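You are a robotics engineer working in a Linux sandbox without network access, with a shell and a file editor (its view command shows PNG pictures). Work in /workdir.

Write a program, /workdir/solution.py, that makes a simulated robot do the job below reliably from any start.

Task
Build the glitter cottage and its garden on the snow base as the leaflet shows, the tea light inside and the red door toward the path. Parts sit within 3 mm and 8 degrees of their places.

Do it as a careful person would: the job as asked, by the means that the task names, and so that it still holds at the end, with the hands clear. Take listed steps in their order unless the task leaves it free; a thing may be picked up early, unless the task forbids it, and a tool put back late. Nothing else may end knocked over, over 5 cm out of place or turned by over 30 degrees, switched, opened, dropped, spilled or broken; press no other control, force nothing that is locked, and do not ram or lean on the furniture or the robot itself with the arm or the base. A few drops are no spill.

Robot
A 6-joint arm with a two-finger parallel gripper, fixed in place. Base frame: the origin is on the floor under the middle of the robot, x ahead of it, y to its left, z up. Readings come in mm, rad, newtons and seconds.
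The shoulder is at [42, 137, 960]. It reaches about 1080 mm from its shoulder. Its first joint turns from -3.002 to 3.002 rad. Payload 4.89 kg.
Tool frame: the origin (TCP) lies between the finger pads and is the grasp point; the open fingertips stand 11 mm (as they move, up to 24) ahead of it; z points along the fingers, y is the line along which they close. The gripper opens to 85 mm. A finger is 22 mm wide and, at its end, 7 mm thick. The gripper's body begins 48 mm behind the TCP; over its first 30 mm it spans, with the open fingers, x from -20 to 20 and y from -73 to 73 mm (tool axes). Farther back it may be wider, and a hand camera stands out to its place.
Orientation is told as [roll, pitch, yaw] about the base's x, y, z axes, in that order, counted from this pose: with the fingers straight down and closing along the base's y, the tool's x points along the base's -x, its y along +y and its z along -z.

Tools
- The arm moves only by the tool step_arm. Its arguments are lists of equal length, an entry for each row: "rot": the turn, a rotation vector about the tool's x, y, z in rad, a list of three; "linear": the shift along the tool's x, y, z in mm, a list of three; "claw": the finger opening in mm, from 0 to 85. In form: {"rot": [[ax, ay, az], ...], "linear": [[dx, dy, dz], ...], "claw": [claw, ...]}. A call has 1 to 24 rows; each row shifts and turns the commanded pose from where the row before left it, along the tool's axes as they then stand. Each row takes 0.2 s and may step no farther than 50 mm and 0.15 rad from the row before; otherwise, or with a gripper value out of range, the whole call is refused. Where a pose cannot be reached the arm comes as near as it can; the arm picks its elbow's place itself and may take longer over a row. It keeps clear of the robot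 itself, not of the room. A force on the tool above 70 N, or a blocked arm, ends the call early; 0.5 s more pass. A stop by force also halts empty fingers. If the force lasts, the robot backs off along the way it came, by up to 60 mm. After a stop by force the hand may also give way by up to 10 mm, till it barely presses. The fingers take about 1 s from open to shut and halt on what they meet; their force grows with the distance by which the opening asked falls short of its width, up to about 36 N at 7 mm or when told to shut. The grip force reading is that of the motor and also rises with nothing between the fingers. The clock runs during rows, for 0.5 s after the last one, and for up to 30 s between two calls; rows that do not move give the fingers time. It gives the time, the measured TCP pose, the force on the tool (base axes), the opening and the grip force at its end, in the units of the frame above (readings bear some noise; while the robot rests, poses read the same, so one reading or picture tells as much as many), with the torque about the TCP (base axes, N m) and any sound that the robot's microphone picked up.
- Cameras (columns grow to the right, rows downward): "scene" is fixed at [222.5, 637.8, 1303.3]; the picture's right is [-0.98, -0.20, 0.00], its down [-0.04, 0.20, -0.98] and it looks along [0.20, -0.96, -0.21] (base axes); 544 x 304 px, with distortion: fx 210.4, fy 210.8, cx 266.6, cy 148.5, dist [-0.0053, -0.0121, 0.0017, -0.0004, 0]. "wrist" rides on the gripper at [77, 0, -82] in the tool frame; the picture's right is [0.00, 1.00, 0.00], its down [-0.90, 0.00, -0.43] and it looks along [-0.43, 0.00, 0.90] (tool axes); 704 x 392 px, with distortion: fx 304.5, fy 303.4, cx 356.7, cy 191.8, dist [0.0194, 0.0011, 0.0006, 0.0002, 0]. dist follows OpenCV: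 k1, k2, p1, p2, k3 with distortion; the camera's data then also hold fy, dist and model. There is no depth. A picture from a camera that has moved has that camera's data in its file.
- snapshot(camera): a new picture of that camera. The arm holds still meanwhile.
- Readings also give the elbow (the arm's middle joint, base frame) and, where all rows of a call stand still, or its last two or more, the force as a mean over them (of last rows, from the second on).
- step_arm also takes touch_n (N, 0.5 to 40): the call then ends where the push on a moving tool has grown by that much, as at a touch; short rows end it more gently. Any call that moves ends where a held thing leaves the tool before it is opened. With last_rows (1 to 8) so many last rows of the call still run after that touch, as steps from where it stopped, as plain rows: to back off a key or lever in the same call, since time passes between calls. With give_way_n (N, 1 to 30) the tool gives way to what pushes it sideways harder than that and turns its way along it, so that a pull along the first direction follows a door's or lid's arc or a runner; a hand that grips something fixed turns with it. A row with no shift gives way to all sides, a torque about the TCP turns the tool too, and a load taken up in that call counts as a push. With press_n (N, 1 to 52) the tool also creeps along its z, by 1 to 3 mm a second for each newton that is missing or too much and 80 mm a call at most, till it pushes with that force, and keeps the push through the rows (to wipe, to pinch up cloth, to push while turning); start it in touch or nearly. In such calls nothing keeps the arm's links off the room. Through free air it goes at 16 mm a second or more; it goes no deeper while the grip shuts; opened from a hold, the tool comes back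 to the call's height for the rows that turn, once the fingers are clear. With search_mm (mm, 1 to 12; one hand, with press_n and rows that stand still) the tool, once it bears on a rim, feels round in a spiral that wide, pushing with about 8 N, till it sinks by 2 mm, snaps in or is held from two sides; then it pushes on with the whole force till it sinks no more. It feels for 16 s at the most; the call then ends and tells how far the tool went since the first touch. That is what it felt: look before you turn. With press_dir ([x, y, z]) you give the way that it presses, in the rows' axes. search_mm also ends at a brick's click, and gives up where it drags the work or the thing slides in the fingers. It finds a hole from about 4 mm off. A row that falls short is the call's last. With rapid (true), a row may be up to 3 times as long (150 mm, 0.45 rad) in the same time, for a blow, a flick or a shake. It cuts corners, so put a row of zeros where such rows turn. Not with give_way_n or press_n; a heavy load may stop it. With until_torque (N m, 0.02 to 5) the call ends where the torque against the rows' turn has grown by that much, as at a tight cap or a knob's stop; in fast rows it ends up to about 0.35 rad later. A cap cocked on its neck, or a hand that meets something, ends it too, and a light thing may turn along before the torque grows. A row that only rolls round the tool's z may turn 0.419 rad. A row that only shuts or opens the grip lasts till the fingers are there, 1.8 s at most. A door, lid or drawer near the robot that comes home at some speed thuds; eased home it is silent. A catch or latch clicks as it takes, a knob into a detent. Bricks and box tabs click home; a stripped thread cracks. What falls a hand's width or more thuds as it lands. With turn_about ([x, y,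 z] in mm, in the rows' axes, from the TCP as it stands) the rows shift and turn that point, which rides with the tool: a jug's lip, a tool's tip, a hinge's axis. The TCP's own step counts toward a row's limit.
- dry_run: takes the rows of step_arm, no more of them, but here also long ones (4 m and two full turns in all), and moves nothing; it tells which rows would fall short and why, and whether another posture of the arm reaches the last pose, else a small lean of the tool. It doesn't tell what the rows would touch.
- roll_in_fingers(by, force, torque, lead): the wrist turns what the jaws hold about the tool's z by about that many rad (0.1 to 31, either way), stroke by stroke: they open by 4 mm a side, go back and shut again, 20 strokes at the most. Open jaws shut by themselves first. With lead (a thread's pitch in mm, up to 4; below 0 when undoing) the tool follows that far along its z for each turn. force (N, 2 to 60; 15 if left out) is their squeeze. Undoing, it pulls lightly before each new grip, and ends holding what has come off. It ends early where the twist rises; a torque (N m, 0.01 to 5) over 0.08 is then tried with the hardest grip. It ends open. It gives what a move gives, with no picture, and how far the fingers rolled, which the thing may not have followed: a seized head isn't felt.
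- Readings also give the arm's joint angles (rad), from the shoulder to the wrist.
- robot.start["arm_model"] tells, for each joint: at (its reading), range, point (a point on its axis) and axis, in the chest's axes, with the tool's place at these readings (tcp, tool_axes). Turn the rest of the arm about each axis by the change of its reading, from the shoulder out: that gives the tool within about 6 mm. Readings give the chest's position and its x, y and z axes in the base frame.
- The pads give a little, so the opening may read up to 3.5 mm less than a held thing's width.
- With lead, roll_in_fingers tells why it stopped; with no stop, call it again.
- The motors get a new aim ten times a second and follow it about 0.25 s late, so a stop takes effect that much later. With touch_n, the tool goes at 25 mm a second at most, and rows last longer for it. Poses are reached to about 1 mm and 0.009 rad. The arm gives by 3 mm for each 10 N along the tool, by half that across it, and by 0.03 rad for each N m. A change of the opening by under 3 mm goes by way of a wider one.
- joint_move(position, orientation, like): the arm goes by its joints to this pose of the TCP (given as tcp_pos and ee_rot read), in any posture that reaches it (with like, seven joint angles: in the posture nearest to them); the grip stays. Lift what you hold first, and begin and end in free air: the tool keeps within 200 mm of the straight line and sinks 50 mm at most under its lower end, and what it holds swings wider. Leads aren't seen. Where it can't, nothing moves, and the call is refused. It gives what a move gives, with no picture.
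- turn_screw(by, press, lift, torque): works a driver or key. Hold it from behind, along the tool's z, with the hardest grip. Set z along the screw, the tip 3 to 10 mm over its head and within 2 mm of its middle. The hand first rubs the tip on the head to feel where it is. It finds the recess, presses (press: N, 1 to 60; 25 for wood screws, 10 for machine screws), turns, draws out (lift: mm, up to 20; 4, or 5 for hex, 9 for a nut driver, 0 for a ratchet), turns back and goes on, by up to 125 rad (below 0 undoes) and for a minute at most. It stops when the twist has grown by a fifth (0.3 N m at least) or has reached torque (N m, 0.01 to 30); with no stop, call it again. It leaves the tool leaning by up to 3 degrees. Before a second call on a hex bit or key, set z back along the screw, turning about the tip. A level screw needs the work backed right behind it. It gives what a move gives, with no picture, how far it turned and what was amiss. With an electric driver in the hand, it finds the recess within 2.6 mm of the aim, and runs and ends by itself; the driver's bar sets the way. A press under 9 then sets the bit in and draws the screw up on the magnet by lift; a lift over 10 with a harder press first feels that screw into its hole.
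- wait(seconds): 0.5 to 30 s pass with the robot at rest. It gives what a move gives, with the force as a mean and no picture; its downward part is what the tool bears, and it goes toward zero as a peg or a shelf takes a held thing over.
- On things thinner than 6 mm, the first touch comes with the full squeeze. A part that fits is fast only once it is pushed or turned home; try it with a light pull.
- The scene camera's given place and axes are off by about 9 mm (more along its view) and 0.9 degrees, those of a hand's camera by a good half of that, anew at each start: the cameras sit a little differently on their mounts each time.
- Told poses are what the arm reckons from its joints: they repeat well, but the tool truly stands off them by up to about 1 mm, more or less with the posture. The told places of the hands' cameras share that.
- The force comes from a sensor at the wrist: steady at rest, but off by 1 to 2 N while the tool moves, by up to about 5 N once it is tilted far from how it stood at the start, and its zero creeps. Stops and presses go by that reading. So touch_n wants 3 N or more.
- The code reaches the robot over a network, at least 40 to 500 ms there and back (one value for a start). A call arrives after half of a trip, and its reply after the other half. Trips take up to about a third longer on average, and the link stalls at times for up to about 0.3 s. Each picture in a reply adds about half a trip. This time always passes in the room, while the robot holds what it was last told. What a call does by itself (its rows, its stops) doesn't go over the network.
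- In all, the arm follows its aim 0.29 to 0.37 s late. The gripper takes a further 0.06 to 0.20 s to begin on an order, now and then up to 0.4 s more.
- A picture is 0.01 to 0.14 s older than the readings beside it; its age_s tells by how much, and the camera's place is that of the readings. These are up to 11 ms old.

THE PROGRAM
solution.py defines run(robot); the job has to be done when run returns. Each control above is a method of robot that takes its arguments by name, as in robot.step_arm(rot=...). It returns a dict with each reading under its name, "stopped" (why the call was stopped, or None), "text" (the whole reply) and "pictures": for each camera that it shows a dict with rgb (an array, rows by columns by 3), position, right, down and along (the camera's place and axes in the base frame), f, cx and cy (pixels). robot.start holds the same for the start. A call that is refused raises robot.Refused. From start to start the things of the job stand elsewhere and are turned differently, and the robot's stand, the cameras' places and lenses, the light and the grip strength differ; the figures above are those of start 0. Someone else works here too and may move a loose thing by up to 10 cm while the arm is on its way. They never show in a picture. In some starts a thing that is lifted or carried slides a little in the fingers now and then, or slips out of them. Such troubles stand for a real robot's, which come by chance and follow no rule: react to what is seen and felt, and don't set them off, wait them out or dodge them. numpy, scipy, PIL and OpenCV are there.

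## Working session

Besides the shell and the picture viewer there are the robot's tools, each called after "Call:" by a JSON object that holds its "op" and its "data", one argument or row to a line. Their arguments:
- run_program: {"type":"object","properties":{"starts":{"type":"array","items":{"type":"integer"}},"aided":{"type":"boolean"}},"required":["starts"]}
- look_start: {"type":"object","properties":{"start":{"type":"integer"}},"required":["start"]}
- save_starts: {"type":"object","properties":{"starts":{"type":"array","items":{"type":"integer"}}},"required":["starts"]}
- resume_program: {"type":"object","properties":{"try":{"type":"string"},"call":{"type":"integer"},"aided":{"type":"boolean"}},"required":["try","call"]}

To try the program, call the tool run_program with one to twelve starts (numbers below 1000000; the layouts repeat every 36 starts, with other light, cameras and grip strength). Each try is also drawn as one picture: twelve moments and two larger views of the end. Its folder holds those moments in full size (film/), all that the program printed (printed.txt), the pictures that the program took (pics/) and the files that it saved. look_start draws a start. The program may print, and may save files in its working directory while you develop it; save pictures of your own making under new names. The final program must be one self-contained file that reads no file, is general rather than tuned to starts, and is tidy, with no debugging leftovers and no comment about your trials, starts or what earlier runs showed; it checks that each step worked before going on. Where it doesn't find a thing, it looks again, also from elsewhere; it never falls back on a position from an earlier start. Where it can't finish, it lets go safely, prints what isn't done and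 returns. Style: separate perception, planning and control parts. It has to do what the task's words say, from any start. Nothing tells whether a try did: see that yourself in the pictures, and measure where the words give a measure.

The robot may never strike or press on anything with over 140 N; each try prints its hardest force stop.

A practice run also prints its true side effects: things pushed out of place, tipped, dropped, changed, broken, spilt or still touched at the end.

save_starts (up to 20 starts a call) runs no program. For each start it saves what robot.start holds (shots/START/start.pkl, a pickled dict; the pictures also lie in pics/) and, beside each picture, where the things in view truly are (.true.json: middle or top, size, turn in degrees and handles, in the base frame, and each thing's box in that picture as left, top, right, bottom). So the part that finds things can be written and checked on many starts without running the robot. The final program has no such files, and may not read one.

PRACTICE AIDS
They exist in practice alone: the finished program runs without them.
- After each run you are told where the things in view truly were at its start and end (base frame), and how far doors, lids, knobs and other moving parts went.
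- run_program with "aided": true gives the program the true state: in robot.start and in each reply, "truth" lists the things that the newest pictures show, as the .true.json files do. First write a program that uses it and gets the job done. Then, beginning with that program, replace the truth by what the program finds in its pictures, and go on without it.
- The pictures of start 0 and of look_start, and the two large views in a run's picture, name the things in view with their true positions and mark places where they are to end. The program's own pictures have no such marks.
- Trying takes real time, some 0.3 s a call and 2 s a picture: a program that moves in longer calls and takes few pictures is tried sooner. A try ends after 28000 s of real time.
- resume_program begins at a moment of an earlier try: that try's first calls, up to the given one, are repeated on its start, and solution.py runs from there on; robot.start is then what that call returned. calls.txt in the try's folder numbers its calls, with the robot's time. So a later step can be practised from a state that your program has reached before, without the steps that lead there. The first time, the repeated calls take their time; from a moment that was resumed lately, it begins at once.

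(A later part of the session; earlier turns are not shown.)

View /workdir/view/scene0.png

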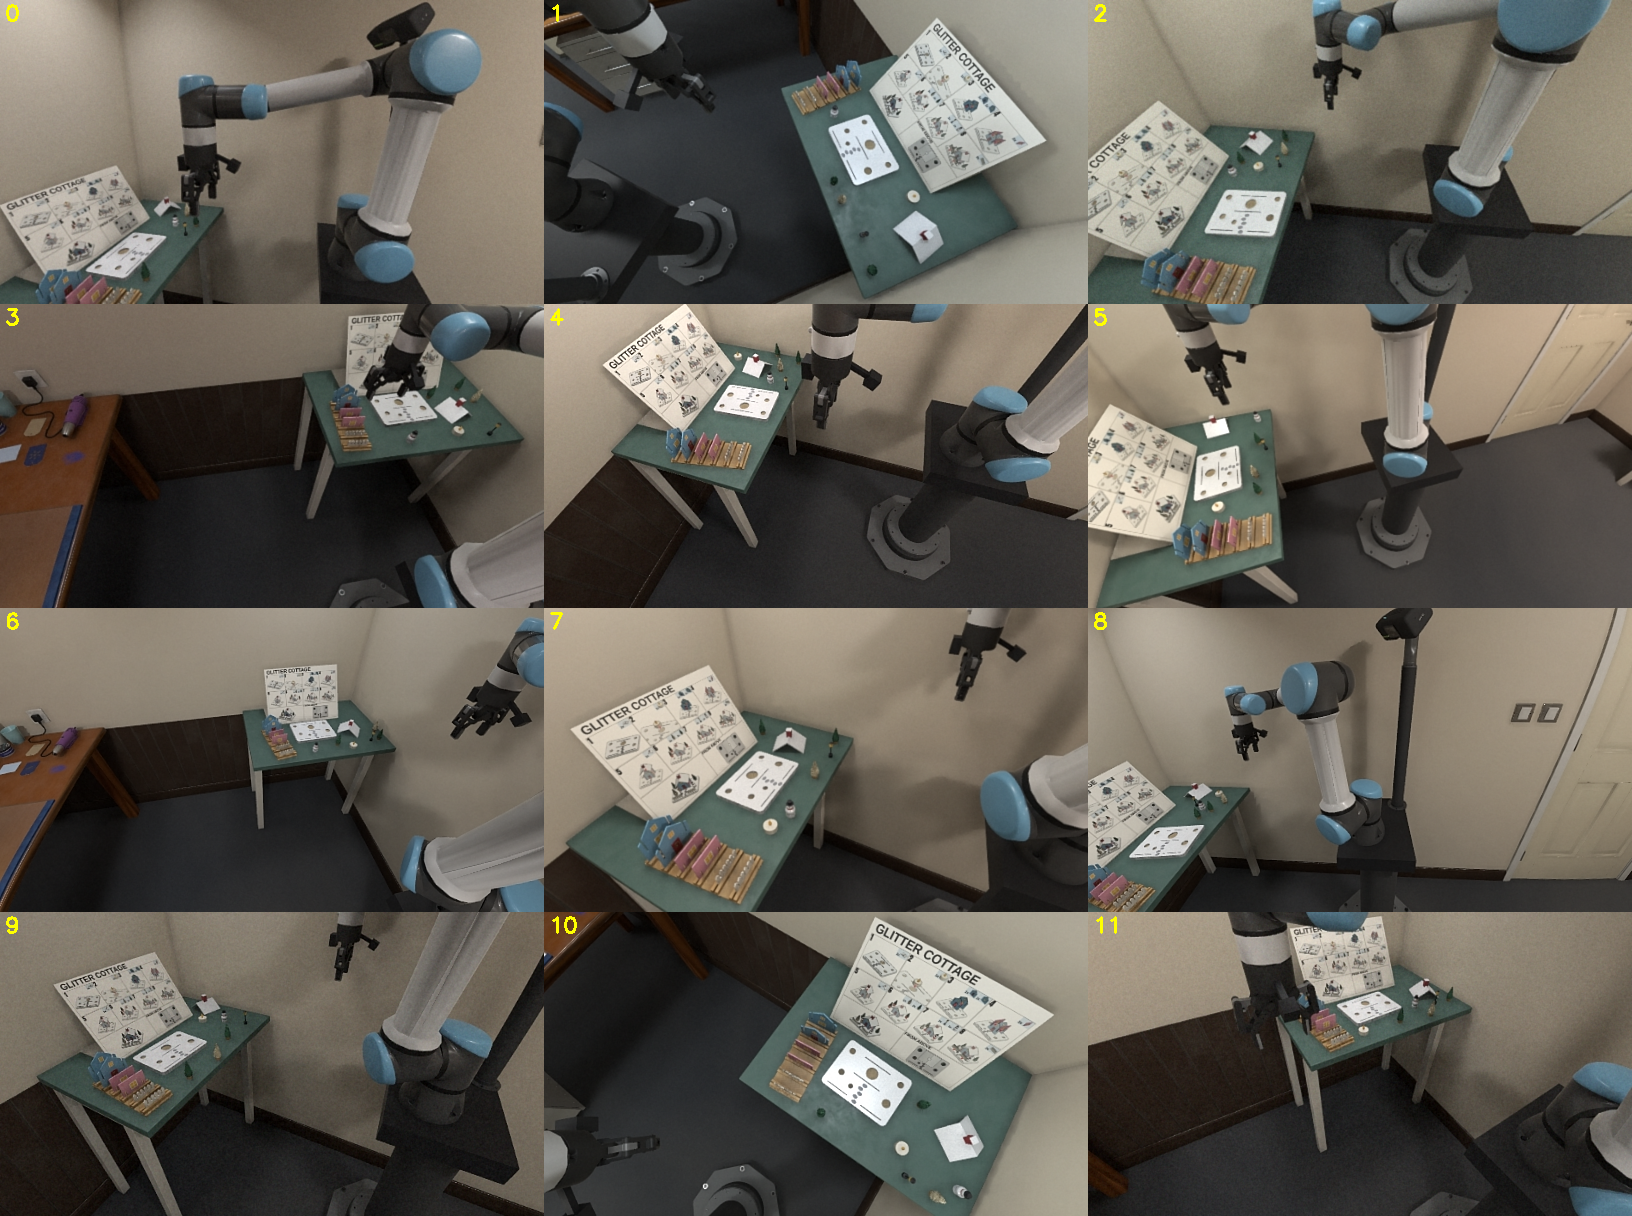

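View /workdir/view/wrist0.png

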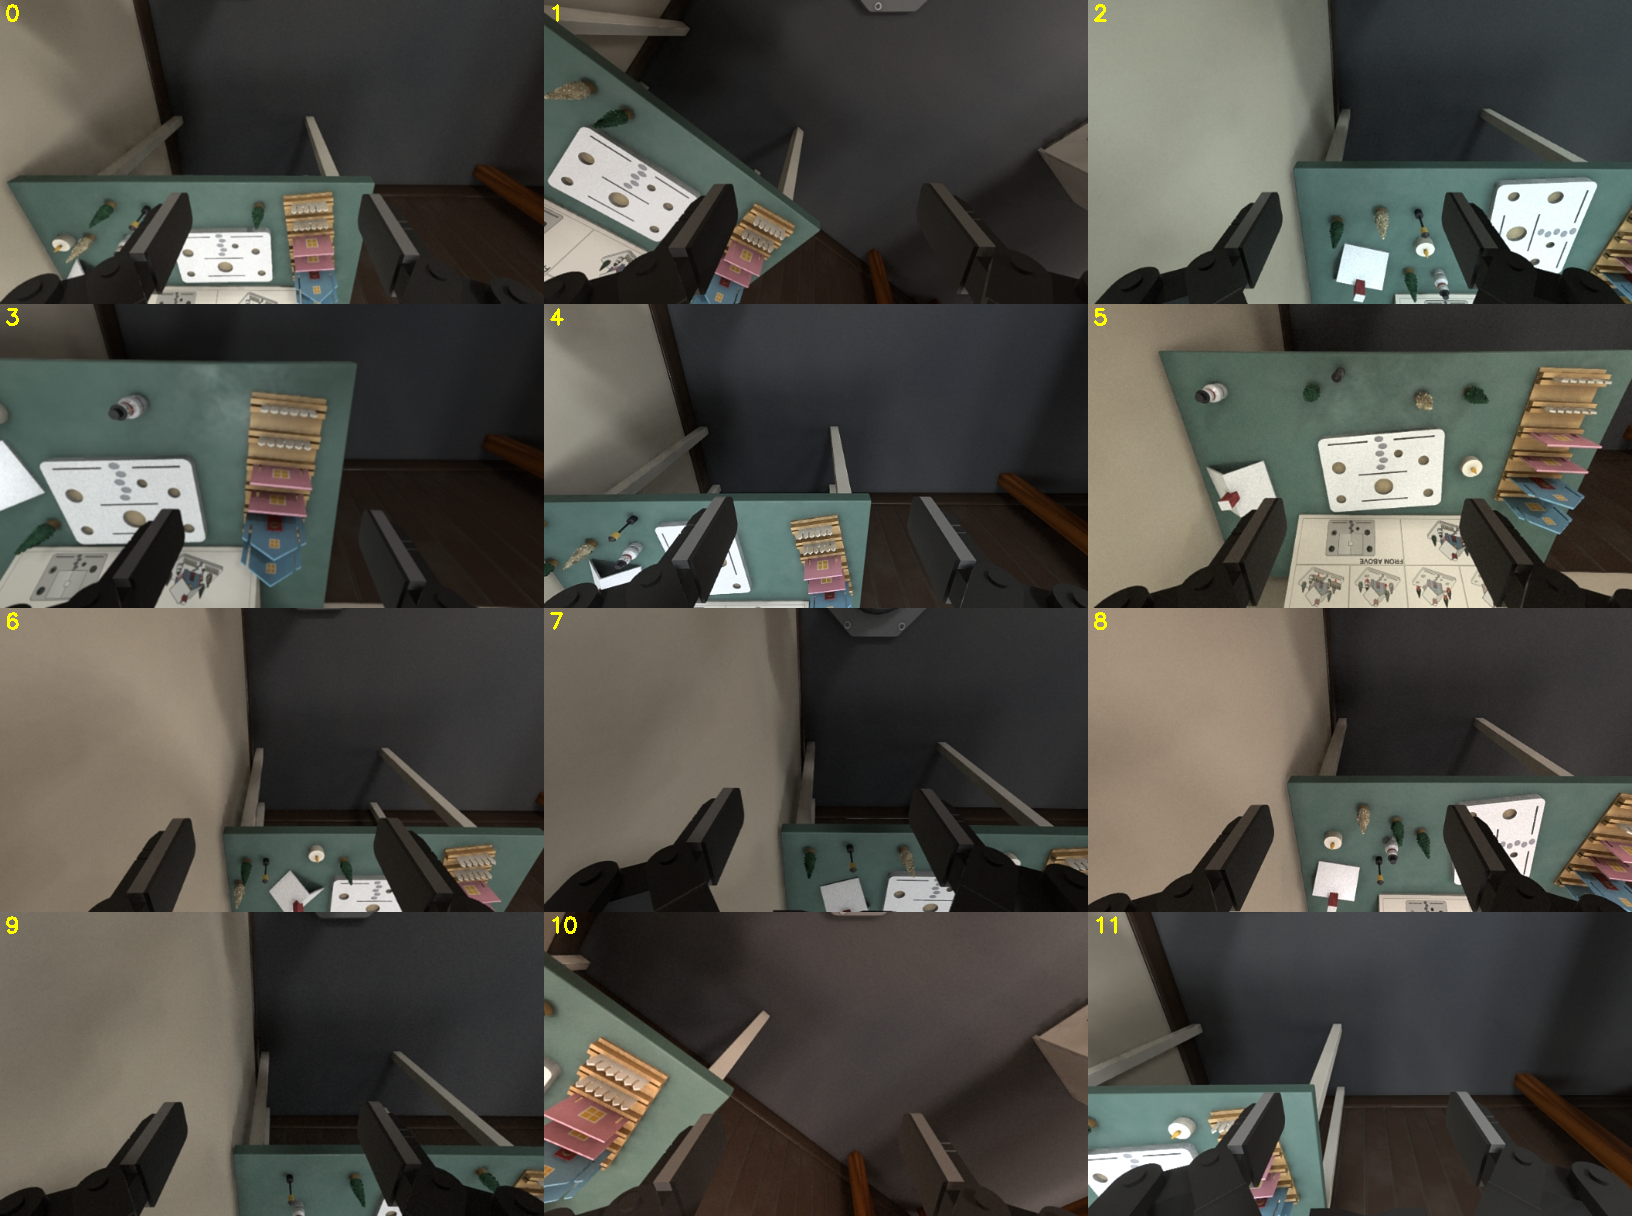

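```bash
cd /workdir && cat > dev/lay.py <<'E'
import pickle, cv2, numpy as np, json
for s in range(36):
    T={}
    for cam in ['scene','wrist']:
        for t in json.load(open(f'shots/{s}/pics/000_{cam}.true.json'))['things']:
            T[(t['name'],tuple(t['centre']))]=t
    print(s,' | '.join(f"{''.join(w[:3] for w in t['name'].split()[:2])} {t['centre'][0]:.0f},{t['centre'][1]:.0f},{t['yaw']:.0f}" for k,t in sorted(T.items())))
    for k,t in T.items():
        sizes.setdefault(t['name'],set()).add((tuple(t['size']),tuple(t.get('foot_top_z',[])),t['tilt'])) if 'sizes' in globals() else globals().__setitem__('sizes',{})
for k,v in sizes.items(): print(k,v)
E
python3 dev/lay.py
```

```text
0 battea 805,-287,24 | crebru 798,-232,101 | doogab 863,272,-83 | grebru 707,-159,-12 | grebru 711,150,36 | picfen 690,252,-83 | picfen 734,257,-83 | sidwal 778,262,-83 | sidwal 822,267,-83 | snobas 851,66,-89 | snoroo 933,-265,56 | toylan 715,-87,-122 | toysno 802,-144,-104 | wingab 910,278,-83
1 battea 490,-858,63 | crebru 390,-663,19 | doogab 798,-502,-128 | grebru 250,-804,58 | grebru 433,-621,-153 | picfen 661,-396,-128 | picfen 696,-423,-128 | sidwal 731,-450,-128 | sidwal 766,-477,-128 | snobas 581,-663,-135 | snoroo 387,-902,-121 | toylan 324,-755,-121 | toysno 666,-527,145 | wingab 836,-531,-128
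2 battea 820,-60,-53 | crebru 741,-147,-32 | doogab 877,339,-93 | grebru 764,-228,-77 | grebru 899,-82,-2 | picfen 703,349,-93 | picfen 747,347,-93 | sidwal 792,344,-93 | sidwal 836,342,-93 | snobas 779,133,-177 | snoroo 884,-187,-16 | toylan 742,-78,-67 | toysno 904,-20,-16 | wingab 924,337,-93
3 battea 565,-302,-44 | cotlea 909,-160,-90 | crebru 714,-471,-83 | doogab 728,80,-96 | grebru 763,-298,-90 | grebru 794,-449,-148 | picfen 555,98,-96 | picfen 599,93,-96 | sidwal 644,89,-96 | sidwal 687,84,-96 | slodry 665,87,-96 | snobas 714,-151,-88 | snoroo 666,-350,-76 | toylan 539,-420,-93 | toysno 554,-106,-173 | wingab 776,76,-96
4 battea 1036,-299,25 | crebru 810,-270,146 | doogab 927,251,-79 | grebru 751,-348,-50 | grebru 866,-377,-21 | picfen 757,220,-79 | picfen 800,228,-79 | sidwal 844,236,-79 | sidwal 887,244,-79 | snobas 859,-27,4 | snoroo 915,-252,77 | toylan 741,-158,-73 | toysno 822,-179,-147 | wingab 975,260,-79
5 battea 744,12,-44 | cotlea 959,-110,-90 | crebru 619,-91,-90 | doogab 763,128,-92 | grebru 607,-267,71 | grebru 611,-14,117 | picfen 589,135,-92 | picfen 633,134,-92 | sidwal 678,132,-92 | sidwal 722,130,-92 | slodry 699,131,-92 | snobas 758,-150,-85 | snoroo 788,-422,-83 | toylan 579,-223,-82 | toysno 609,-421,-31 | wingab 810,126,-92
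6 battea 801,-83,49 | crebru 910,-267,7 | doogab 968,295,-81 | grebru 831,-14,36 | grebru 834,-247,165 | picfen 797,266,-81 | picfen 841,274,-81 | sidwal 885,281,-81 | sidwal 928,288,-81 | snobas 962,77,-89 | snoroo 932,-124,55 | toylan 830,-201,-115 | toysno 806,116,-36 | wingab 1016,303,-81
7 battea 667,180,76 | crebru 645,-41,-144 | doogab 819,329,-85 | grebru 652,-238,128 | grebru 927,-176,28 | picfen 646,313,-85 | picfen 690,317,-85 | sidwal 734,321,-85 | sidwal 778,325,-85 | snobas 791,45,-90 | snoroo 797,-155,20 | toylan 638,-155,-72 | toysno 643,119,-137 | wingab 866,334,-85
8 battea 883,-269,141 | crebru 810,-206,-40 | doogab 962,285,-98 | grebru 840,-141,-22 | grebru 870,-88,106 | picfen 790,309,-98 | picfen 833,303,-98 | sidwal 878,297,-98 | sidwal 921,290,-98 | snobas 892,62,-172 | snoroo 1014,-272,-13 | toylan 945,-173,-95 | toysno 893,-150,124 | wingab 1009,278,-98
9 battea 947,-172,35 | crebru 721,36,-108 | doogab 926,286,-94 | grebru 744,163,-132 | grebru 764,-95,-159 | picfen 753,298,-94 | picfen 797,295,-94 | sidwal 842,292,-94 | sidwal 886,289,-94 | snobas 896,78,-94 | snoroo 1012,-278,-18 | toylan 763,-233,-118 | toysno 857,-211,73 | wingab 974,283,-94
10 battea 275,-714,-129 | crebru 144,-766,46 | doogab 627,-539,-130 | grebru 377,-803,140 | grebru 410,-515,95 | picfen 494,-428,-130 | picfen 528,-456,-130 | sidwal 562,-485,-130 | sidwal 596,-513,-130 | snobas 473,-665,-138 | snoroo 268,-884,-80 | toylan 205,-705,-108 | toysno 141,-837,-117 | wingab 664,-570,-130
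11 battea 667,102,107 | crebru 640,-196,124 | doogab 820,226,-84 | grebru 660,-58,-144 | grebru 691,-348,-53 | picfen 647,207,-84 | picfen 691,212,-84 | sidwal 735,216,-84 | sidwal 779,221,-84 | slodry 756,219,-84 | snobas 797,-4,-86 | snoroo 787,-290,69 | toylan 699,-274,-83 | toysno 719,-180,-96 | wingab 867,231,-84
12 battea 838,-90,147 | crebru 868,-30,-60 | doogab 938,301,-91 | grebru 801,-200,-154 | grebru 941,-62,-17 | picfen 764,304,-91 | picfen 808,303,-91 | sidwal 853,303,-91 | sidwal 897,302,-91 | snobas 862,112,-6 | snoroo 1012,-189,-157 | toylan 761,-154,-106 | toysno 854,-186,165 | wingab 986,301,-91
13 battea 719,-219,-99 | crebru 646,-208,-150 | doogab 835,341,-93 | grebru 686,-48,-80 | grebru 719,-133,-79 | picfen 662,350,-93 | picfen 706,348,-93 | sidwal 751,346,-93 | sidwal 795,343,-93 | slodry 772,345,-93 | snobas 762,108,88 | snoroo 947,-206,161 | toylan 767,-36,-115 | toysno 810,-58,-90 | wingab 883,339,-93
14 battea 883,-136,10 | crebru 743,25,-56 | doogab 906,301,-92 | grebru 824,-147,61 | grebru 946,197,-33 | picfen 733,306,-92 | picfen 777,305,-92 | sidwal 822,304,-92 | sidwal 865,302,-92 | slodry 843,303,-92 | snobas 900,40,-90 | snoroo 1016,-258,-16 | toylan 874,-204,-82 | toysno 766,122,122 | wingab 954,300,-92
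15 battea 731,81,150 | crebru 759,-49,72 | doogab 934,217,-90 | grebru 758,-208,-147 | grebru 933,-138,123 | picfen 760,217,-90 | picfen 804,217,-90 | sidwal 849,217,-90 | sidwal 893,217,-90 | snobas 904,28,-88 | snoroo 935,-276,-71 | toylan 884,-184,-67 | toysno 820,-336,-111 | wingab 982,217,-90
16 battea 864,-282,-89 | crebru 835,-128,-34 | doogab 982,238,-88 | grebru 790,-29,34 | grebru 800,-321,-22 | picfen 808,231,-88 | picfen 852,232,-88 | sidwal 897,234,-88 | sidwal 941,236,-88 | snobas 950,26,-82 | snoroo 1036,-307,155 | toylan 869,-183,-113 | toysno 930,-156,122 | wingab 1029,240,-88
17 battea 1095,-240,168 | crebru 798,-246,-95 | doogab 926,261,-86 | grebru 748,90,180 | grebru 982,-113,120 | picfen 753,249,-86 | picfen 797,252,-86 | sidwal 842,255,-86 | sidwal 885,258,-86 | snobas 864,17,-89 | snoroo 910,-227,-64 | toylan 808,-200,-68 | toysno 805,-152,12 | wingab 974,264,-86
18 battea 688,-279,82 | crebru 865,-335,139 | doogab 819,235,-98 | grebru 612,86,-143 | grebru 793,-112,45 | picfen 647,261,-98 | picfen 690,254,-98 | sidwal 735,248,-98 | sidwal 778,241,-98 | snobas 758,39,-178 | snoroo 794,-212,-153 | toylan 716,-110,-60 | toysno 665,-141,-78 | wingab 866,228,-98
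19 battea 1018,22,-103 | crebru 802,-224,-159 | doogab 960,304,-89 | grebru 835,-82,-116 | grebru 904,-37,-68 | picfen 786,300,-89 | picfen 830,301,-89 | sidwal 875,302,-89 | sidwal 919,303,-89 | snobas 886,114,92 | snoroo 977,-144,90 | toylan 782,-75,-104 | toysno 877,-182,3 | wingab 1007,305,-89
20 battea 658,-435,16 | crebru 567,-336,177 | doogab 726,-47,-105 | grebru 584,-183,61 | grebru 590,-431,-153 | picfen 558,-1,-105 | picfen 601,-13,-105 | sidwal 644,-25,-105 | sidwal 686,-36,-105 | snobas 710,-270,-87 | snoroo 724,-559,-94 | toylan 551,-525,-119 | toysno 608,-595,47 | wingab 772,-60,-105
21 battea 656,-76,93 | crebru 660,154,154 | doogab 822,262,-100 | grebru 684,42,27 | grebru 688,-202,-112 | picfen 652,294,-100 | picfen 695,286,-100 | sidwal 739,278,-100 | sidwal 782,270,-100 | slodry 760,274,-100 | snobas 812,22,-92 | snoroo 824,-164,-167 | toylan 705,-145,-100 | toysno 630,-209,-92 | wingab 869,254,-100
22 battea 303,-780,-146 | crebru 542,-759,135 | doogab 780,-446,-142 | grebru 264,-707,-154 | grebru 408,-537,-69 | picfen 673,-310,-142 | picfen 700,-344,-142 | sidwal 728,-380,-142 | sidwal 755,-414,-142 | snobas 577,-562,-124 | snoroo 441,-791,136 | toylan 377,-652,-148 | toysno 413,-885,-82 | wingab 809,-484,-142
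23 battea 767,-369,66 | crebru 541,-123,62 | doogab 735,84,-92 | grebru 572,-344,68 | grebru 692,-7,-178 | picfen 561,89,-92 | picfen 605,87,-92 | sidwal 650,86,-92 | sidwal 694,85,-92 | slodry 671,86,-92 | snobas 694,-155,-94 | snoroo 667,-407,-105 | toylan 535,-293,-71 | toysno 665,-523,12 | wingab 782,83,-92
24 battea 931,-87,-130 | crebru 881,-220,-56 | doogab 981,329,-91 | grebru 799,-265,-149 | grebru 833,-204,86 | picfen 808,331,-91 | picfen 852,331,-91 | sidwal 897,330,-91 | sidwal 941,330,-91 | snobas 892,112,115 | snoroo 1011,-213,33 | toylan 813,-139,-78 | toysno 794,-66,-57
25 battea 200,-762,118 | crebru 38,-917,-23 | doogab 551,-609,-141 | grebru 83,-817,-89 | grebru 269,-642,-138 | picfen 443,-473,-141 | picfen 471,-508,-141 | sidwal 499,-543,-141 | sidwal 526,-577,-141 | slodry 512,-560,-141 | snobas 382,-749,-135 | snoroo 183,-905,150 | toylan 139,-792,-147 | toysno 90,-948,78 | wingab 581,-647,-141
26 battea 834,-130,14 | crebru 634,-137,-135 | doogab 821,294,-75 | grebru 622,81,69 | grebru 701,-132,-34 | picfen 653,249,-75 | picfen 695,261,-75 | sidwal 739,272,-75 | sidwal 781,284,-75 | snobas 762,24,-89 | snoroo 824,-256,21 | toylan 676,-235,-114 | toysno 711,-189,-170 | wingab 867,307,-75
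27 battea 669,-83,-38 | crebru 663,28,27 | doogab 805,208,-89 | grebru 660,-342,96 | grebru 714,-366,-103 | picfen 631,205,-89 | picfen 675,205,-89 | sidwal 720,206,-89 | sidwal 764,207,-89 | snobas 801,-40,-95 | snoroo 756,-242,-71 | toylan 632,-183,-73 | toysno 693,119,167 | wingab 853,209,-89
28 battea 827,-307,-53 | crebru 776,-73,-150 | doogab 926,276,-100 | grebru 774,34,169 | grebru 949,-113,104 | picfen 755,306,-100 | picfen 798,299,-100 | sidwal 842,291,-100 | sidwal 886,283,-100 | snobas 908,47,-90 | snoroo 946,-243,-89 | toylan 733,-232,-102 | toysno 890,-106,-99 | wingab 973,268,-100
29 battea 774,-17,-28 | crebru 761,-268,-119 | doogab 872,342,-91 | grebru 677,-38,-171 | grebru 838,-77,25 | picfen 699,345,-91 | picfen 743,345,-91 | sidwal 788,344,-91 | sidwal 832,343,-91 | snobas 798,143,174 | snoroo 911,-208,-47 | toylan 770,-132,-73 | toysno 900,-84,-95 | wingab 920,341,-91
30 battea 659,58,-37 | crebru 598,-363,54 | doogab 718,175,-97 | grebru 561,-289,-81 | grebru 740,-407,8 | picfen 545,197,-97 | picfen 589,192,-97 | sidwal 633,186,-97 | sidwal 677,180,-97 | snobas 666,-146,172 | snoroo 734,-323,-8 | toylan 547,-327,-102 | toysno 595,84,-73 | wingab 765,169,-97
31 battea 625,-217,-168 | crebru 584,-157,-55 | doogab 713,177,-87 | grebru 642,-349,-34 | grebru 774,-239,87 | picfen 540,168,-87 | picfen 584,170,-87 | sidwal 629,173,-87 | sidwal 673,175,-87 | slodry 650,174,-87 | snobas 707,-54,91 | snoroo 804,-354,73 | toylan 680,-231,-121 | toysno 699,-349,25 | wingab 761,179,-87
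32 battea 767,167,24 | crebru 743,-252,151 | doogab 931,355,-83 | grebru 918,-80,-138 | grebru 982,-131,-10 | picfen 759,335,-83 | picfen 803,340,-83 | sidwal 847,345,-83 | sidwal 891,350,-83 | snobas 905,120,-92 | snoroo 849,-194,0 | toylan 751,-159,-69 | toysno 745,91,-41 | wingab 979,360,-83
33 battea 816,-98,-133 | crebru 754,-322,84 | doogab 827,290,-93 | grebru 659,-200,145 | grebru 671,202,-52 | picfen 654,300,-93 | picfen 698,298,-93 | sidwal 743,295,-93 | sidwal 787,292,-93 | slodry 764,294,-93 | snobas 802,83,-97 | snoroo 901,-257,157 | toylan 806,-271,-121 | toysno 673,74,133 | wingab 875,287,-93
34 battea 723,-280,-69 | crebru 842,-316,-140 | doogab 922,163,-85 | grebru 803,-412,23 | grebru 905,-236,-138 | picfen 749,149,-85 | picfen 793,152,-85 | sidwal 837,156,-85 | sidwal 881,160,-85 | snobas 880,-75,-95 | snoroo 989,-372,-95 | toylan 891,-362,-115 | toysno 745,-57,173 | wingab 969,167,-85
35 battea 751,-307,65 | crebru 738,-12,113 | doogab 937,262,-92 | grebru 906,-233,-88 | grebru 960,-183,168 | picfen 763,268,-92 | picfen 807,266,-92 | sidwal 852,264,-92 | sidwal 896,263,-92 | snobas 900,-10,-90 | snoroo 873,-345,169 | toylan 745,-130,-95 | toysno 819,-180,-137 | wingab 984,260,-92
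door gable {((90.0, 5.0, 100.0), (755.0, 855.0), 2)}
window gable {((90.0, 3.0, 100.0), (755.0, 855.0), 2)}
side wall {((80.0, 3.0, 58.0), (755.0, 813.0), 2)}
picket fence {((70.0, 3.0, 36.0), (755.0, 791.0), 0)}
snowy roof {((110.0, 92.0, 69.0), (750.0, 819.0), 0)}
battery tea light {((36.0, 36.0, 34.0), (750.0, 784.0), 0)}
green brush tree {((26.0, 26.0, 66.0), (750.0, 816.0), 0)}
cream brush tree {((26.0, 26.0, 66.0), (750.0, 816.0), 0)}
toy snowman {((27.0, 27.0, 54.0), (750.0, 804.0), 0)}
toy lantern post {((15.0, 15.0, 64.0), (750.0, 814.0), 0)}
snow base {((220.0, 160.0, 14.0), (750.0, 764.0), 0)}
slotted drying rack {((100.0, 250.0, 16.0), (750.0, 766.0), 0)}
cottage leaflet {((420.0, 193.0, 265.0), (750.0, 1015.0), 0)}
```

View /workdir/view/scene1.png

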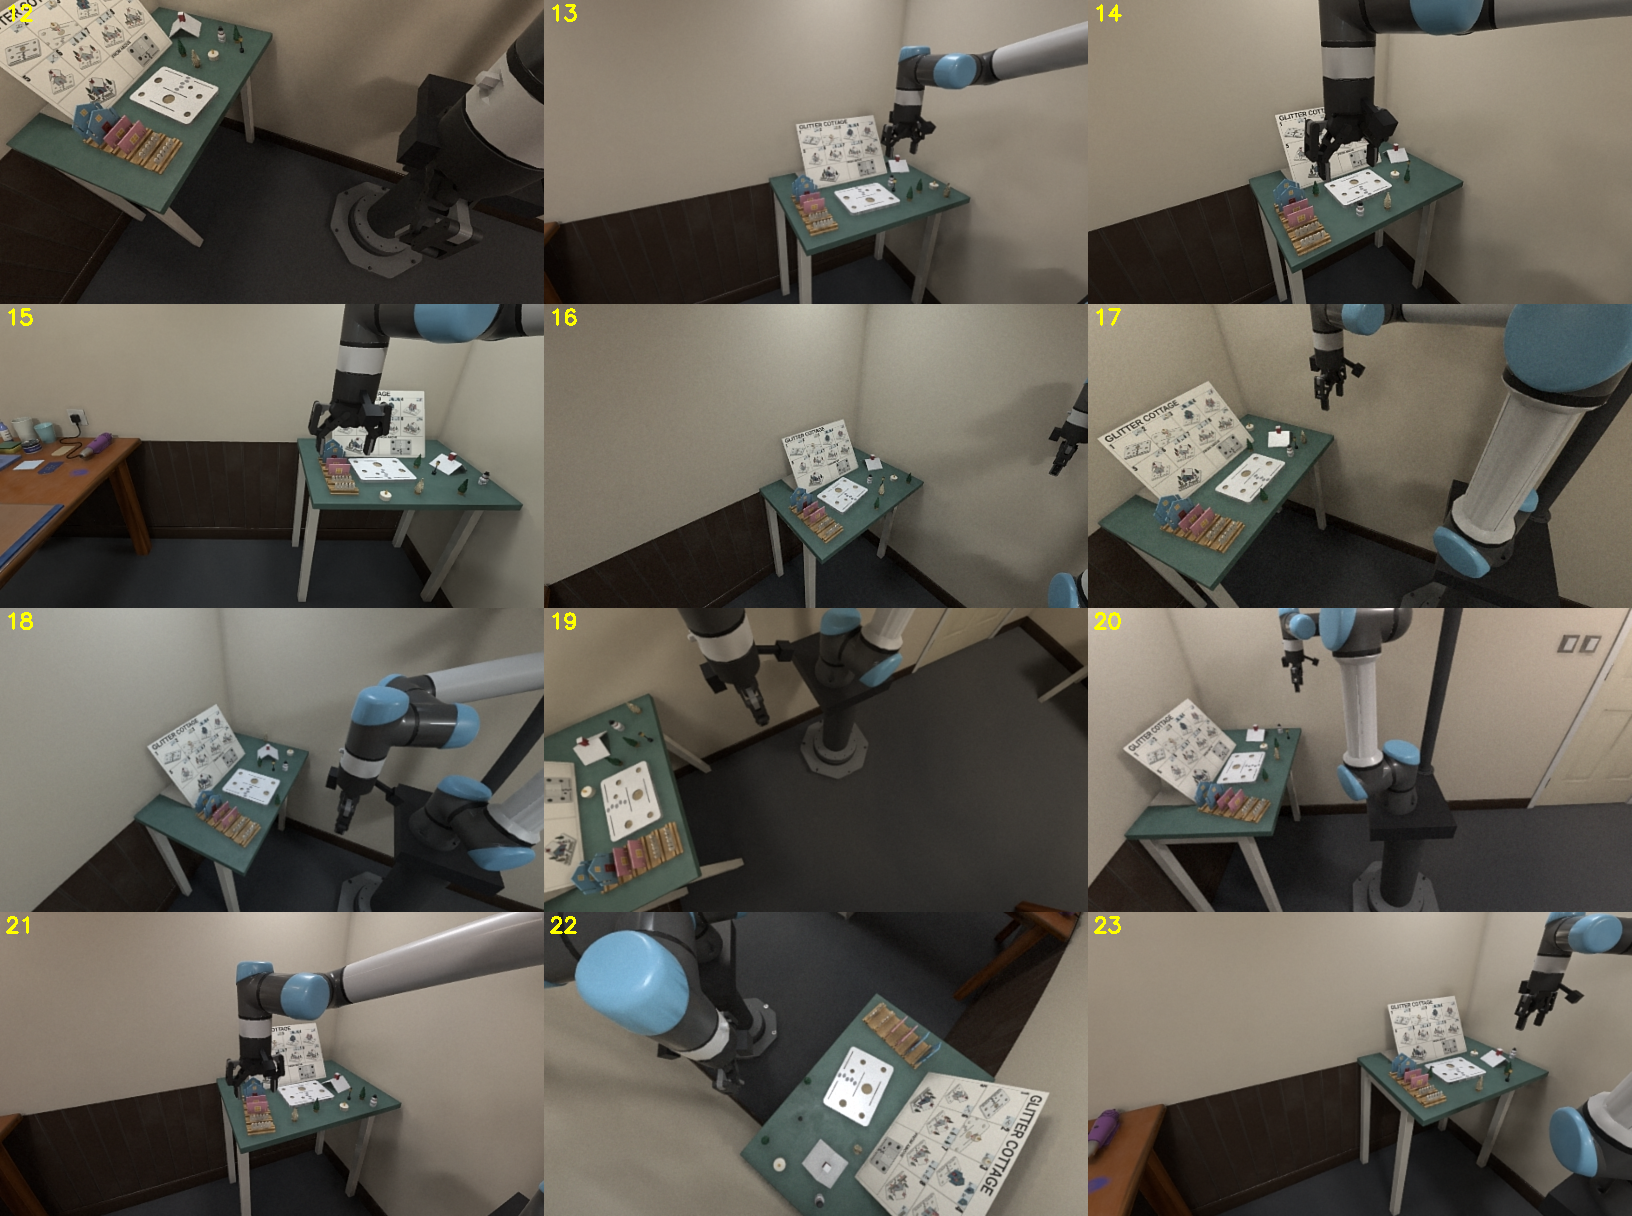

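View /workdir/view/scene2.png

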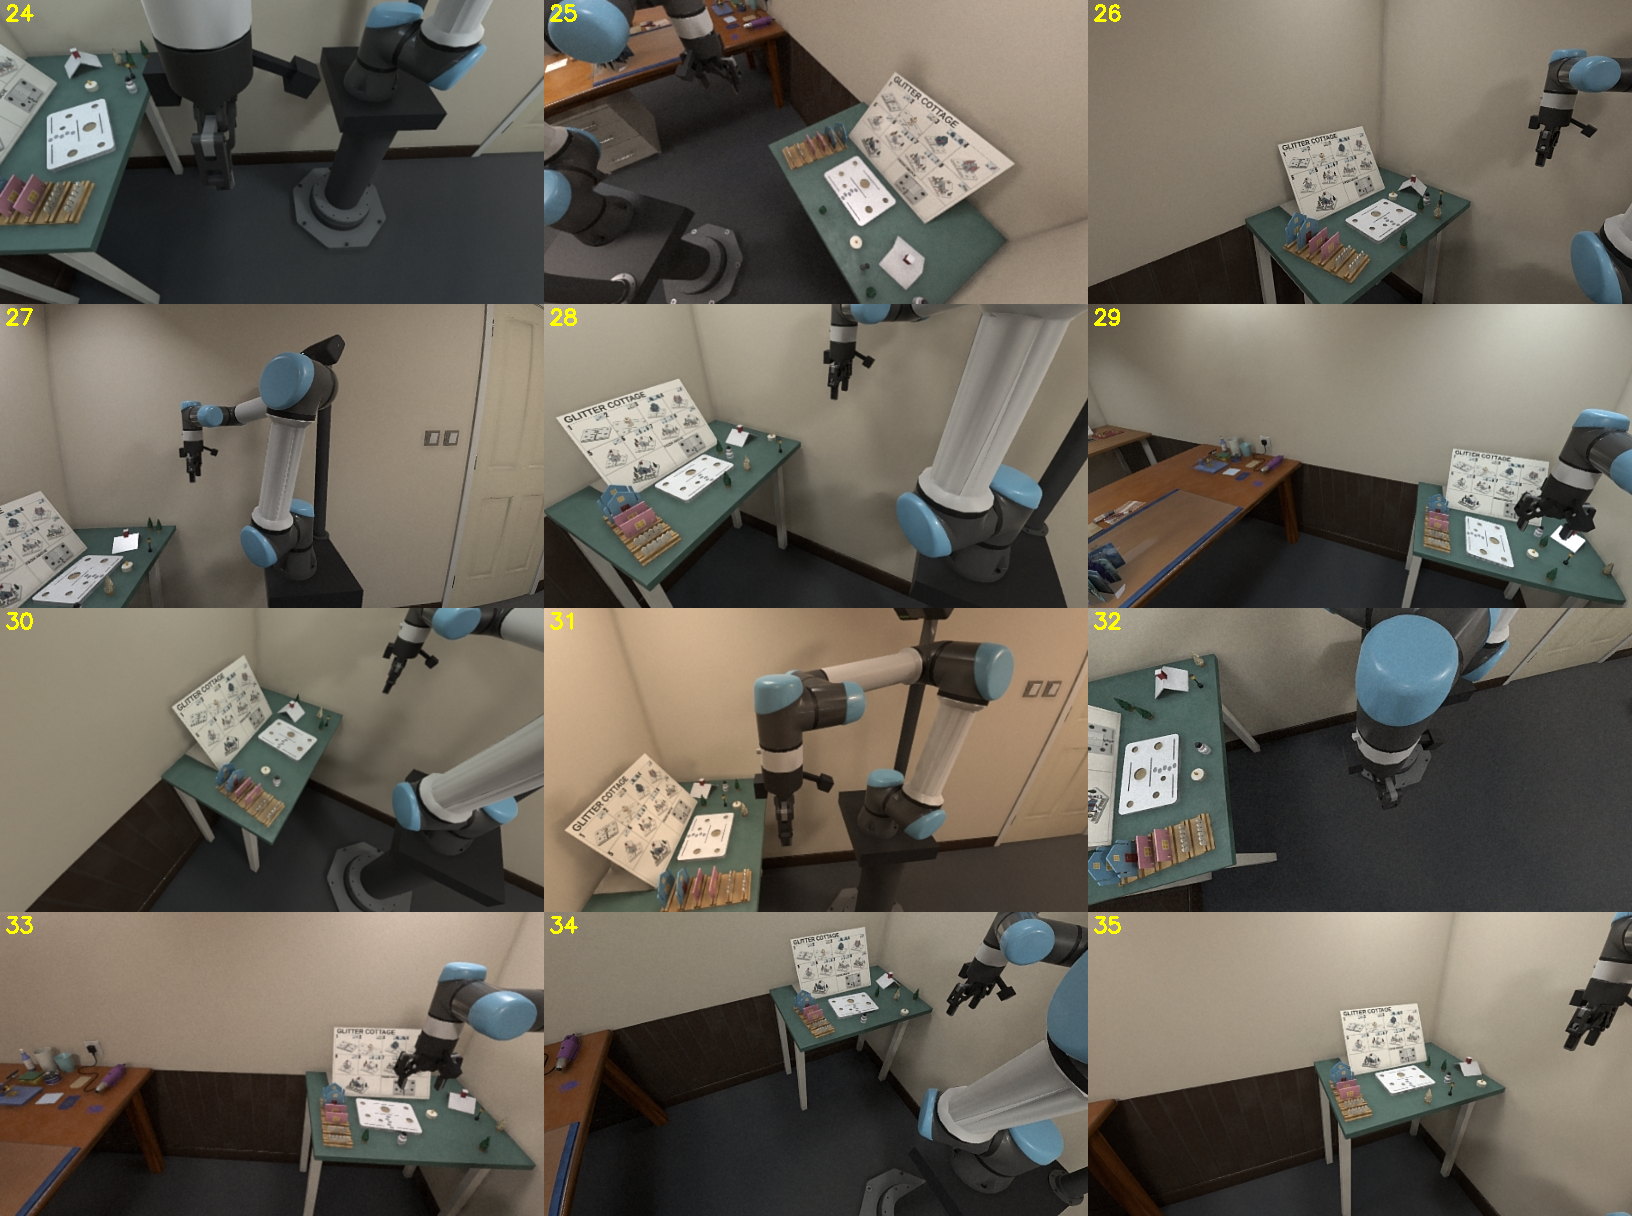

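```bash
cd /workdir && cat > dev/lib0.py <<'E'
import numpy as np, cv2, pickle, time
from scipy.spatial.transform import Rotation as Rot
R0=np.diag([-1.,1,-1])
def Rrpy(r): return Rot.from_euler('xyz',r).as_matrix()@R0
def down(yaw,pitch=0.): return Rot.from_euler('z',yaw).as_matrix()@Rot.from_euler('y',pitch).as_matrix()@R0
CAM=np.array([77.,0,-82])
class Arm:
    def __init__(s,robot):
        s.r=robot; s.last=robot.start
        s.p=np.array(s.last['tcp_pos'],float); s.R=Rrpy(s.last['ee_rot']); s.claw=85.; s.n=0; s.log=[]
    def go(s,p=None,R=None,claw=None,step=45,hold=0,**kw):
        p=s.p if p is None else np.array(p,float); R=s.R if R is None else R
        if claw is not None: s.claw=claw
        rv=Rot.from_matrix(s.R.T@R).as_rotvec()
        n=max(1,int(np.ceil(max(np.linalg.norm(p-s.p)/step,np.linalg.norm(rv)/0.14))))
        rows=[];Rc=s.R
        for i in range(n):
            rows.append(((rv/n).tolist(),(Rc.T@(p-s.p)/n).tolist())); Rc=Rc@Rot.from_rotvec(rv/n).as_matrix()
        rows+=[([0,0,0],[0,0,0])]*hold
        for i in range(0,len(rows),24):
            c=rows[i:i+24]
            s.last=s.r.step_arm(rot=[a for a,b in c],linear=[b for a,b in c],claw=[s.claw]*len(c),**kw)
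            if s.last['stopped']: print('STOP',s.last['stopped']); break
        s.p,s.R=p,R
        e=np.array(s.last['tcp_pos'])-p
        print('go',np.round(p,1),'err',np.round(e,1),np.round(Rot.from_matrix(Rrpy(s.last['ee_rot'])@R.T).as_rotvec(),3),'t',s.last['clock'],'F',s.last['contact_force'],'op',s.last['opening'],list(s.last.get('pictures',{}).keys()))
        return s.last
    def cam_at(s,target,dist,yaw,tilt):
        R=down(yaw,-(tilt-np.radians(25.4)))
        a=R@np.array([-0.4285,0,0.9035])
        return np.array(target)-a*dist-R@CAM,R
    def snap(s,name,cam='wrist'):
        r=s.r.snapshot(camera=cam)
        s.log.append((name,r))
        return r
    def save(s): pickle.dump(s.log,open('log.pkl','wb'))
E
cat dev/lib0.py - > solution.py <<'E'
def run(robot):
    a=Arm(robot)
    d=np.radians
    r=a.go([500,-160,1000],down(0)); print(r['text']); print(r.keys())
    for u in (0.2,0.5,0.8):
        for y in (-50,-160,-270):
            t=np.array([812.5+193*u,y,750+265*u])
            p,R=a.cam_at(t+np.array([-.59,0,-.81])*(15 if u>0.3 else 0),165,0,d(50 if u>0.3 else 40))
            a.go(p,R,hold=2); r=a.snap(f'leaf{u}_{y}')
    print(r['text']); print(r.keys())
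    a.go([600,-160,1000],down(0))
    for tilt,dist in ((0,260),(25,200)):
        p,R=a.cam_at([714,-151,764],dist,0,d(tilt)); a.go(p,R,hold=2); a.snap('base')
    a.go([600,-160,1000],down(0))
    p,R=a.cam_at([665,87,790],280,0,d(25)); a.go(p,R,hold=2); a.snap('rack')
    p,R=a.cam_at([665,87,790],260,d(70),d(35)); a.go(p,R,hold=2); a.snap('rack')
    a.go([600,-160,1000],down(0))
    p,R=a.cam_at([650,-380,780],300,d(0),d(25)); a.go(p,R,hold=2); a.snap('parts')
    a.save()
E
```

```text
(no output)
```

Call:
{"op": "run_program", "data": {
  "starts": [3],
  "aided": true
}}

```text
start 3: the program ran to its end; ended at 44 s after 32 calls; force stops 0; side effects: none; picture: runs/004_start3/film.png
truly, at the start (base frame, mm): snow base middle [714.0, -151.0, 757.0], turned -88.0 degrees; door gable middle [728.0, 80.0, 805.0], turned -96.0 degrees; window gable middle [776.0, 76.0, 805.0], turned -96.0 degrees; side wall middle [644.0, 89.0, 784.0], turned -96.0 degrees; picket fence middle [555.0, 98.0, 773.0], turned -96.0 degrees; side wall middle [687.0, 84.0, 784.0], turned -96.0 degrees; picket fence middle [599.0, 93.0, 773.0], turned -96.0 degrees; snowy roof middle [666.0, -350.0, 785.0], turned -76.0 degrees; battery tea light middle [565.0, -302.0, 767.0], turned -44.0 degrees; green brush tree middle [794.0, -449.0, 783.0], turned -148.0 degrees; green brush tree middle [763.0, -298.0, 783.0], turned -90.0 degrees; cream brush tree middle [714.0, -471.0, 783.0], turned -83.0 degrees; toy snowman middle [554.0, -106.0, 777.0], turned -173.0 degrees; toy lantern post middle [539.0, -420.0, 782.0], turned -93.0 degrees; slotted drying rack middle [665.0, 87.0, 758.0], turned -96.0 degrees; cottage leaflet middle [909.0, -160.0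, 883.0], turned -90.0 degrees
truly, at the end (base frame, mm): snow base middle [714.0, -151.0, 757.0], turned -88.0 degrees; door gable middle [728.0, 80.0, 805.0], turned -96.0 degrees; window gable middle [776.0, 76.0, 805.0], turned -96.0 degrees; side wall middle [644.0, 89.0, 784.0], turned -96.0 degrees; picket fence middle [555.0, 98.0, 773.0], turned -96.0 degrees; side wall middle [687.0, 84.0, 784.0], turned -96.0 degrees; picket fence middle [599.0, 93.0, 773.0], turned -96.0 degrees; snowy roof middle [666.0, -350.0, 785.0], turned -76.0 degrees; battery tea light middle [565.0, -302.0, 767.0], turned -44.0 degrees; green brush tree middle [794.0, -449.0, 783.0], turned -148.0 degrees; green brush tree middle [763.0, -298.0, 783.0], turned -90.0 degrees; cream brush tree middle [714.0, -471.0, 783.0], turned -83.0 degrees; toy snowman middle [554.0, -106.0, 777.0], turned -173.0 degrees; toy lantern post middle [539.0, -420.0, 782.0], turned -93.0 degrees; cottage leaflet middle [909.0, -160.0, 883.0], turned -90.0 degrees
.8, -159.4, 1000.3]
ee_rot: [0.003, 0.0, 0.0]
contact_force: [0.5, -0.2, -0.6]
torque: [0.03, 0.07, 0.01]
opening: 85.2
finger_force: 0.0
joint angles: [-0.641, -0.04, 0.0, 1.983, 1.941, 1.567, -0.641]
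elbow: [50.0, 16.0, 1384.9]
joints allow a turn about the tool's z of: [3.665, -2.269]
chest position: [-0.2, 0.0, 960.0]
chest axes: [[1.0, -0.0001, 0.0], [0.0001, 1.0, 0.0], [0.0, 0.0, 1.0]]
dict_keys(['stopped', 'text', 'clock', 'tcp_pos', 'ee_rot', 'contact_force', 'torque', 'opening', 'finger_force', 'joint angles', 'elbow', "joints allow a turn about the tool's z of", 'chest position', 'chest axes', 'truth', 'pictures'])
go [840.3 -50.  869.5] err [-0.5  0.  -0.4] [ 0.     0.005 -0.004] t 5.0 F [0.0, -0.7, -0.4] op 85.2 []
go [ 840.3 -160.   869.5] err [-0.5  0.1 -0.5] [ 0.     0.005 -0.004] t 7.1 F [-0.2, -0.1, -0.2] op 85.2 []
go [ 840.3 -270.   869.5] err [-0.7  0.  -0.3] [ 0.     0.005 -0.004] t 9.2 F [-0.4, -0.9, 0.4] op 85.2 []
go [878. -50. 934.] err [-0.5  0.3 -0.3] [-0.004 -0.002  0.   ] t 12.1 F [-1.4, -0.4, -0.5] op 85.2 []
go [ 878. -160.  934.] err [-0.2  0.1 -0.4] [-0.004 -0.001 -0.002] t 14.2 F [-0.4, 0.0, -0.2] op 85.2 []
go [ 878. -270.  934.] err [-0.8  0.  -0.5] [-0.004 -0.001 -0.002] t 16.3 F [-0.8, -0.6, -0.9] op 85.2 []
go [ 935.9  -50.  1013.5] err [-0.2  0.3 -0.9] [-0.004 -0.001 -0.002] t 19.0 F [-0.6, -0.9, -0.4] op 85.2 []
go [ 935.9 -160.  1013.5] err [-0.2 -0.1 -0.5] [-0.004 -0.001 -0.002] t 21.1 F [0.0, -0.3, -0.2] op 85.2 []
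go [ 935.9 -270.  1013.5] err [-0.1 -0.5 -0.7] [-0.004 -0.002 -0.002] t 23.2 F [-0.8, -0.5, -0.2] op 85.2 []
taken
dict_keys(['stopped', 'text', 'taken', 'truth', 'pictures'])
go [ 600. -160. 1000.] err [0.2 0.6 0.1] [-0.004 -0.003 -0.002] t 25.9 F [-0.2, -0.2, 0.0] op 85.2 []
go [ 748.5 -151.   916.9] err [-0.2  0.1 -0.8] [-0.003 -0.    -0.004] t 27.9 F [0.0, 0.8, 0.7] op 85.2 []
go [ 706.  -151.   862.8] err [-0.2  0.  -0.5] [-0.004  0.    -0.003] t 30.2 F [-0.3, 0.0, -0.1] op 85.2 []
go [ 600. -160. 1000.] err [-0.2  0.7 -0.5] [-0.003  0.002 -0.003] t 32.4 F [-0.1, -0.3, -0.2] op 85.2 []
go [623.2  87.  961.3] err [-0.2  0.7 -0.9] [0.002 0.003 0.003] t 34.8 F [-0.7, 0.1, 0.2] op 85.2 []
go [644.7  31.2 935. ] err [ 0.1  0.3 -0.3] [ 0.    -0.    -0.005] t 38.1 F [-0.4, 0.1, 0.0] op 85.2 []
go [ 600. -160. 1000.] err [-0.6  0.3  0.1] [ 0.     0.003 -0.005] t 41.0 F [-0.3, -0.1, -0.3] op 85.2 []
go [ 599.8 -380.   969.4] err [-0.5  0.7 -0.3] [-0.002 -0.004 -0.002] t 43.2 F [-0.4, -0.4, 0.2] op 85.2 []
```

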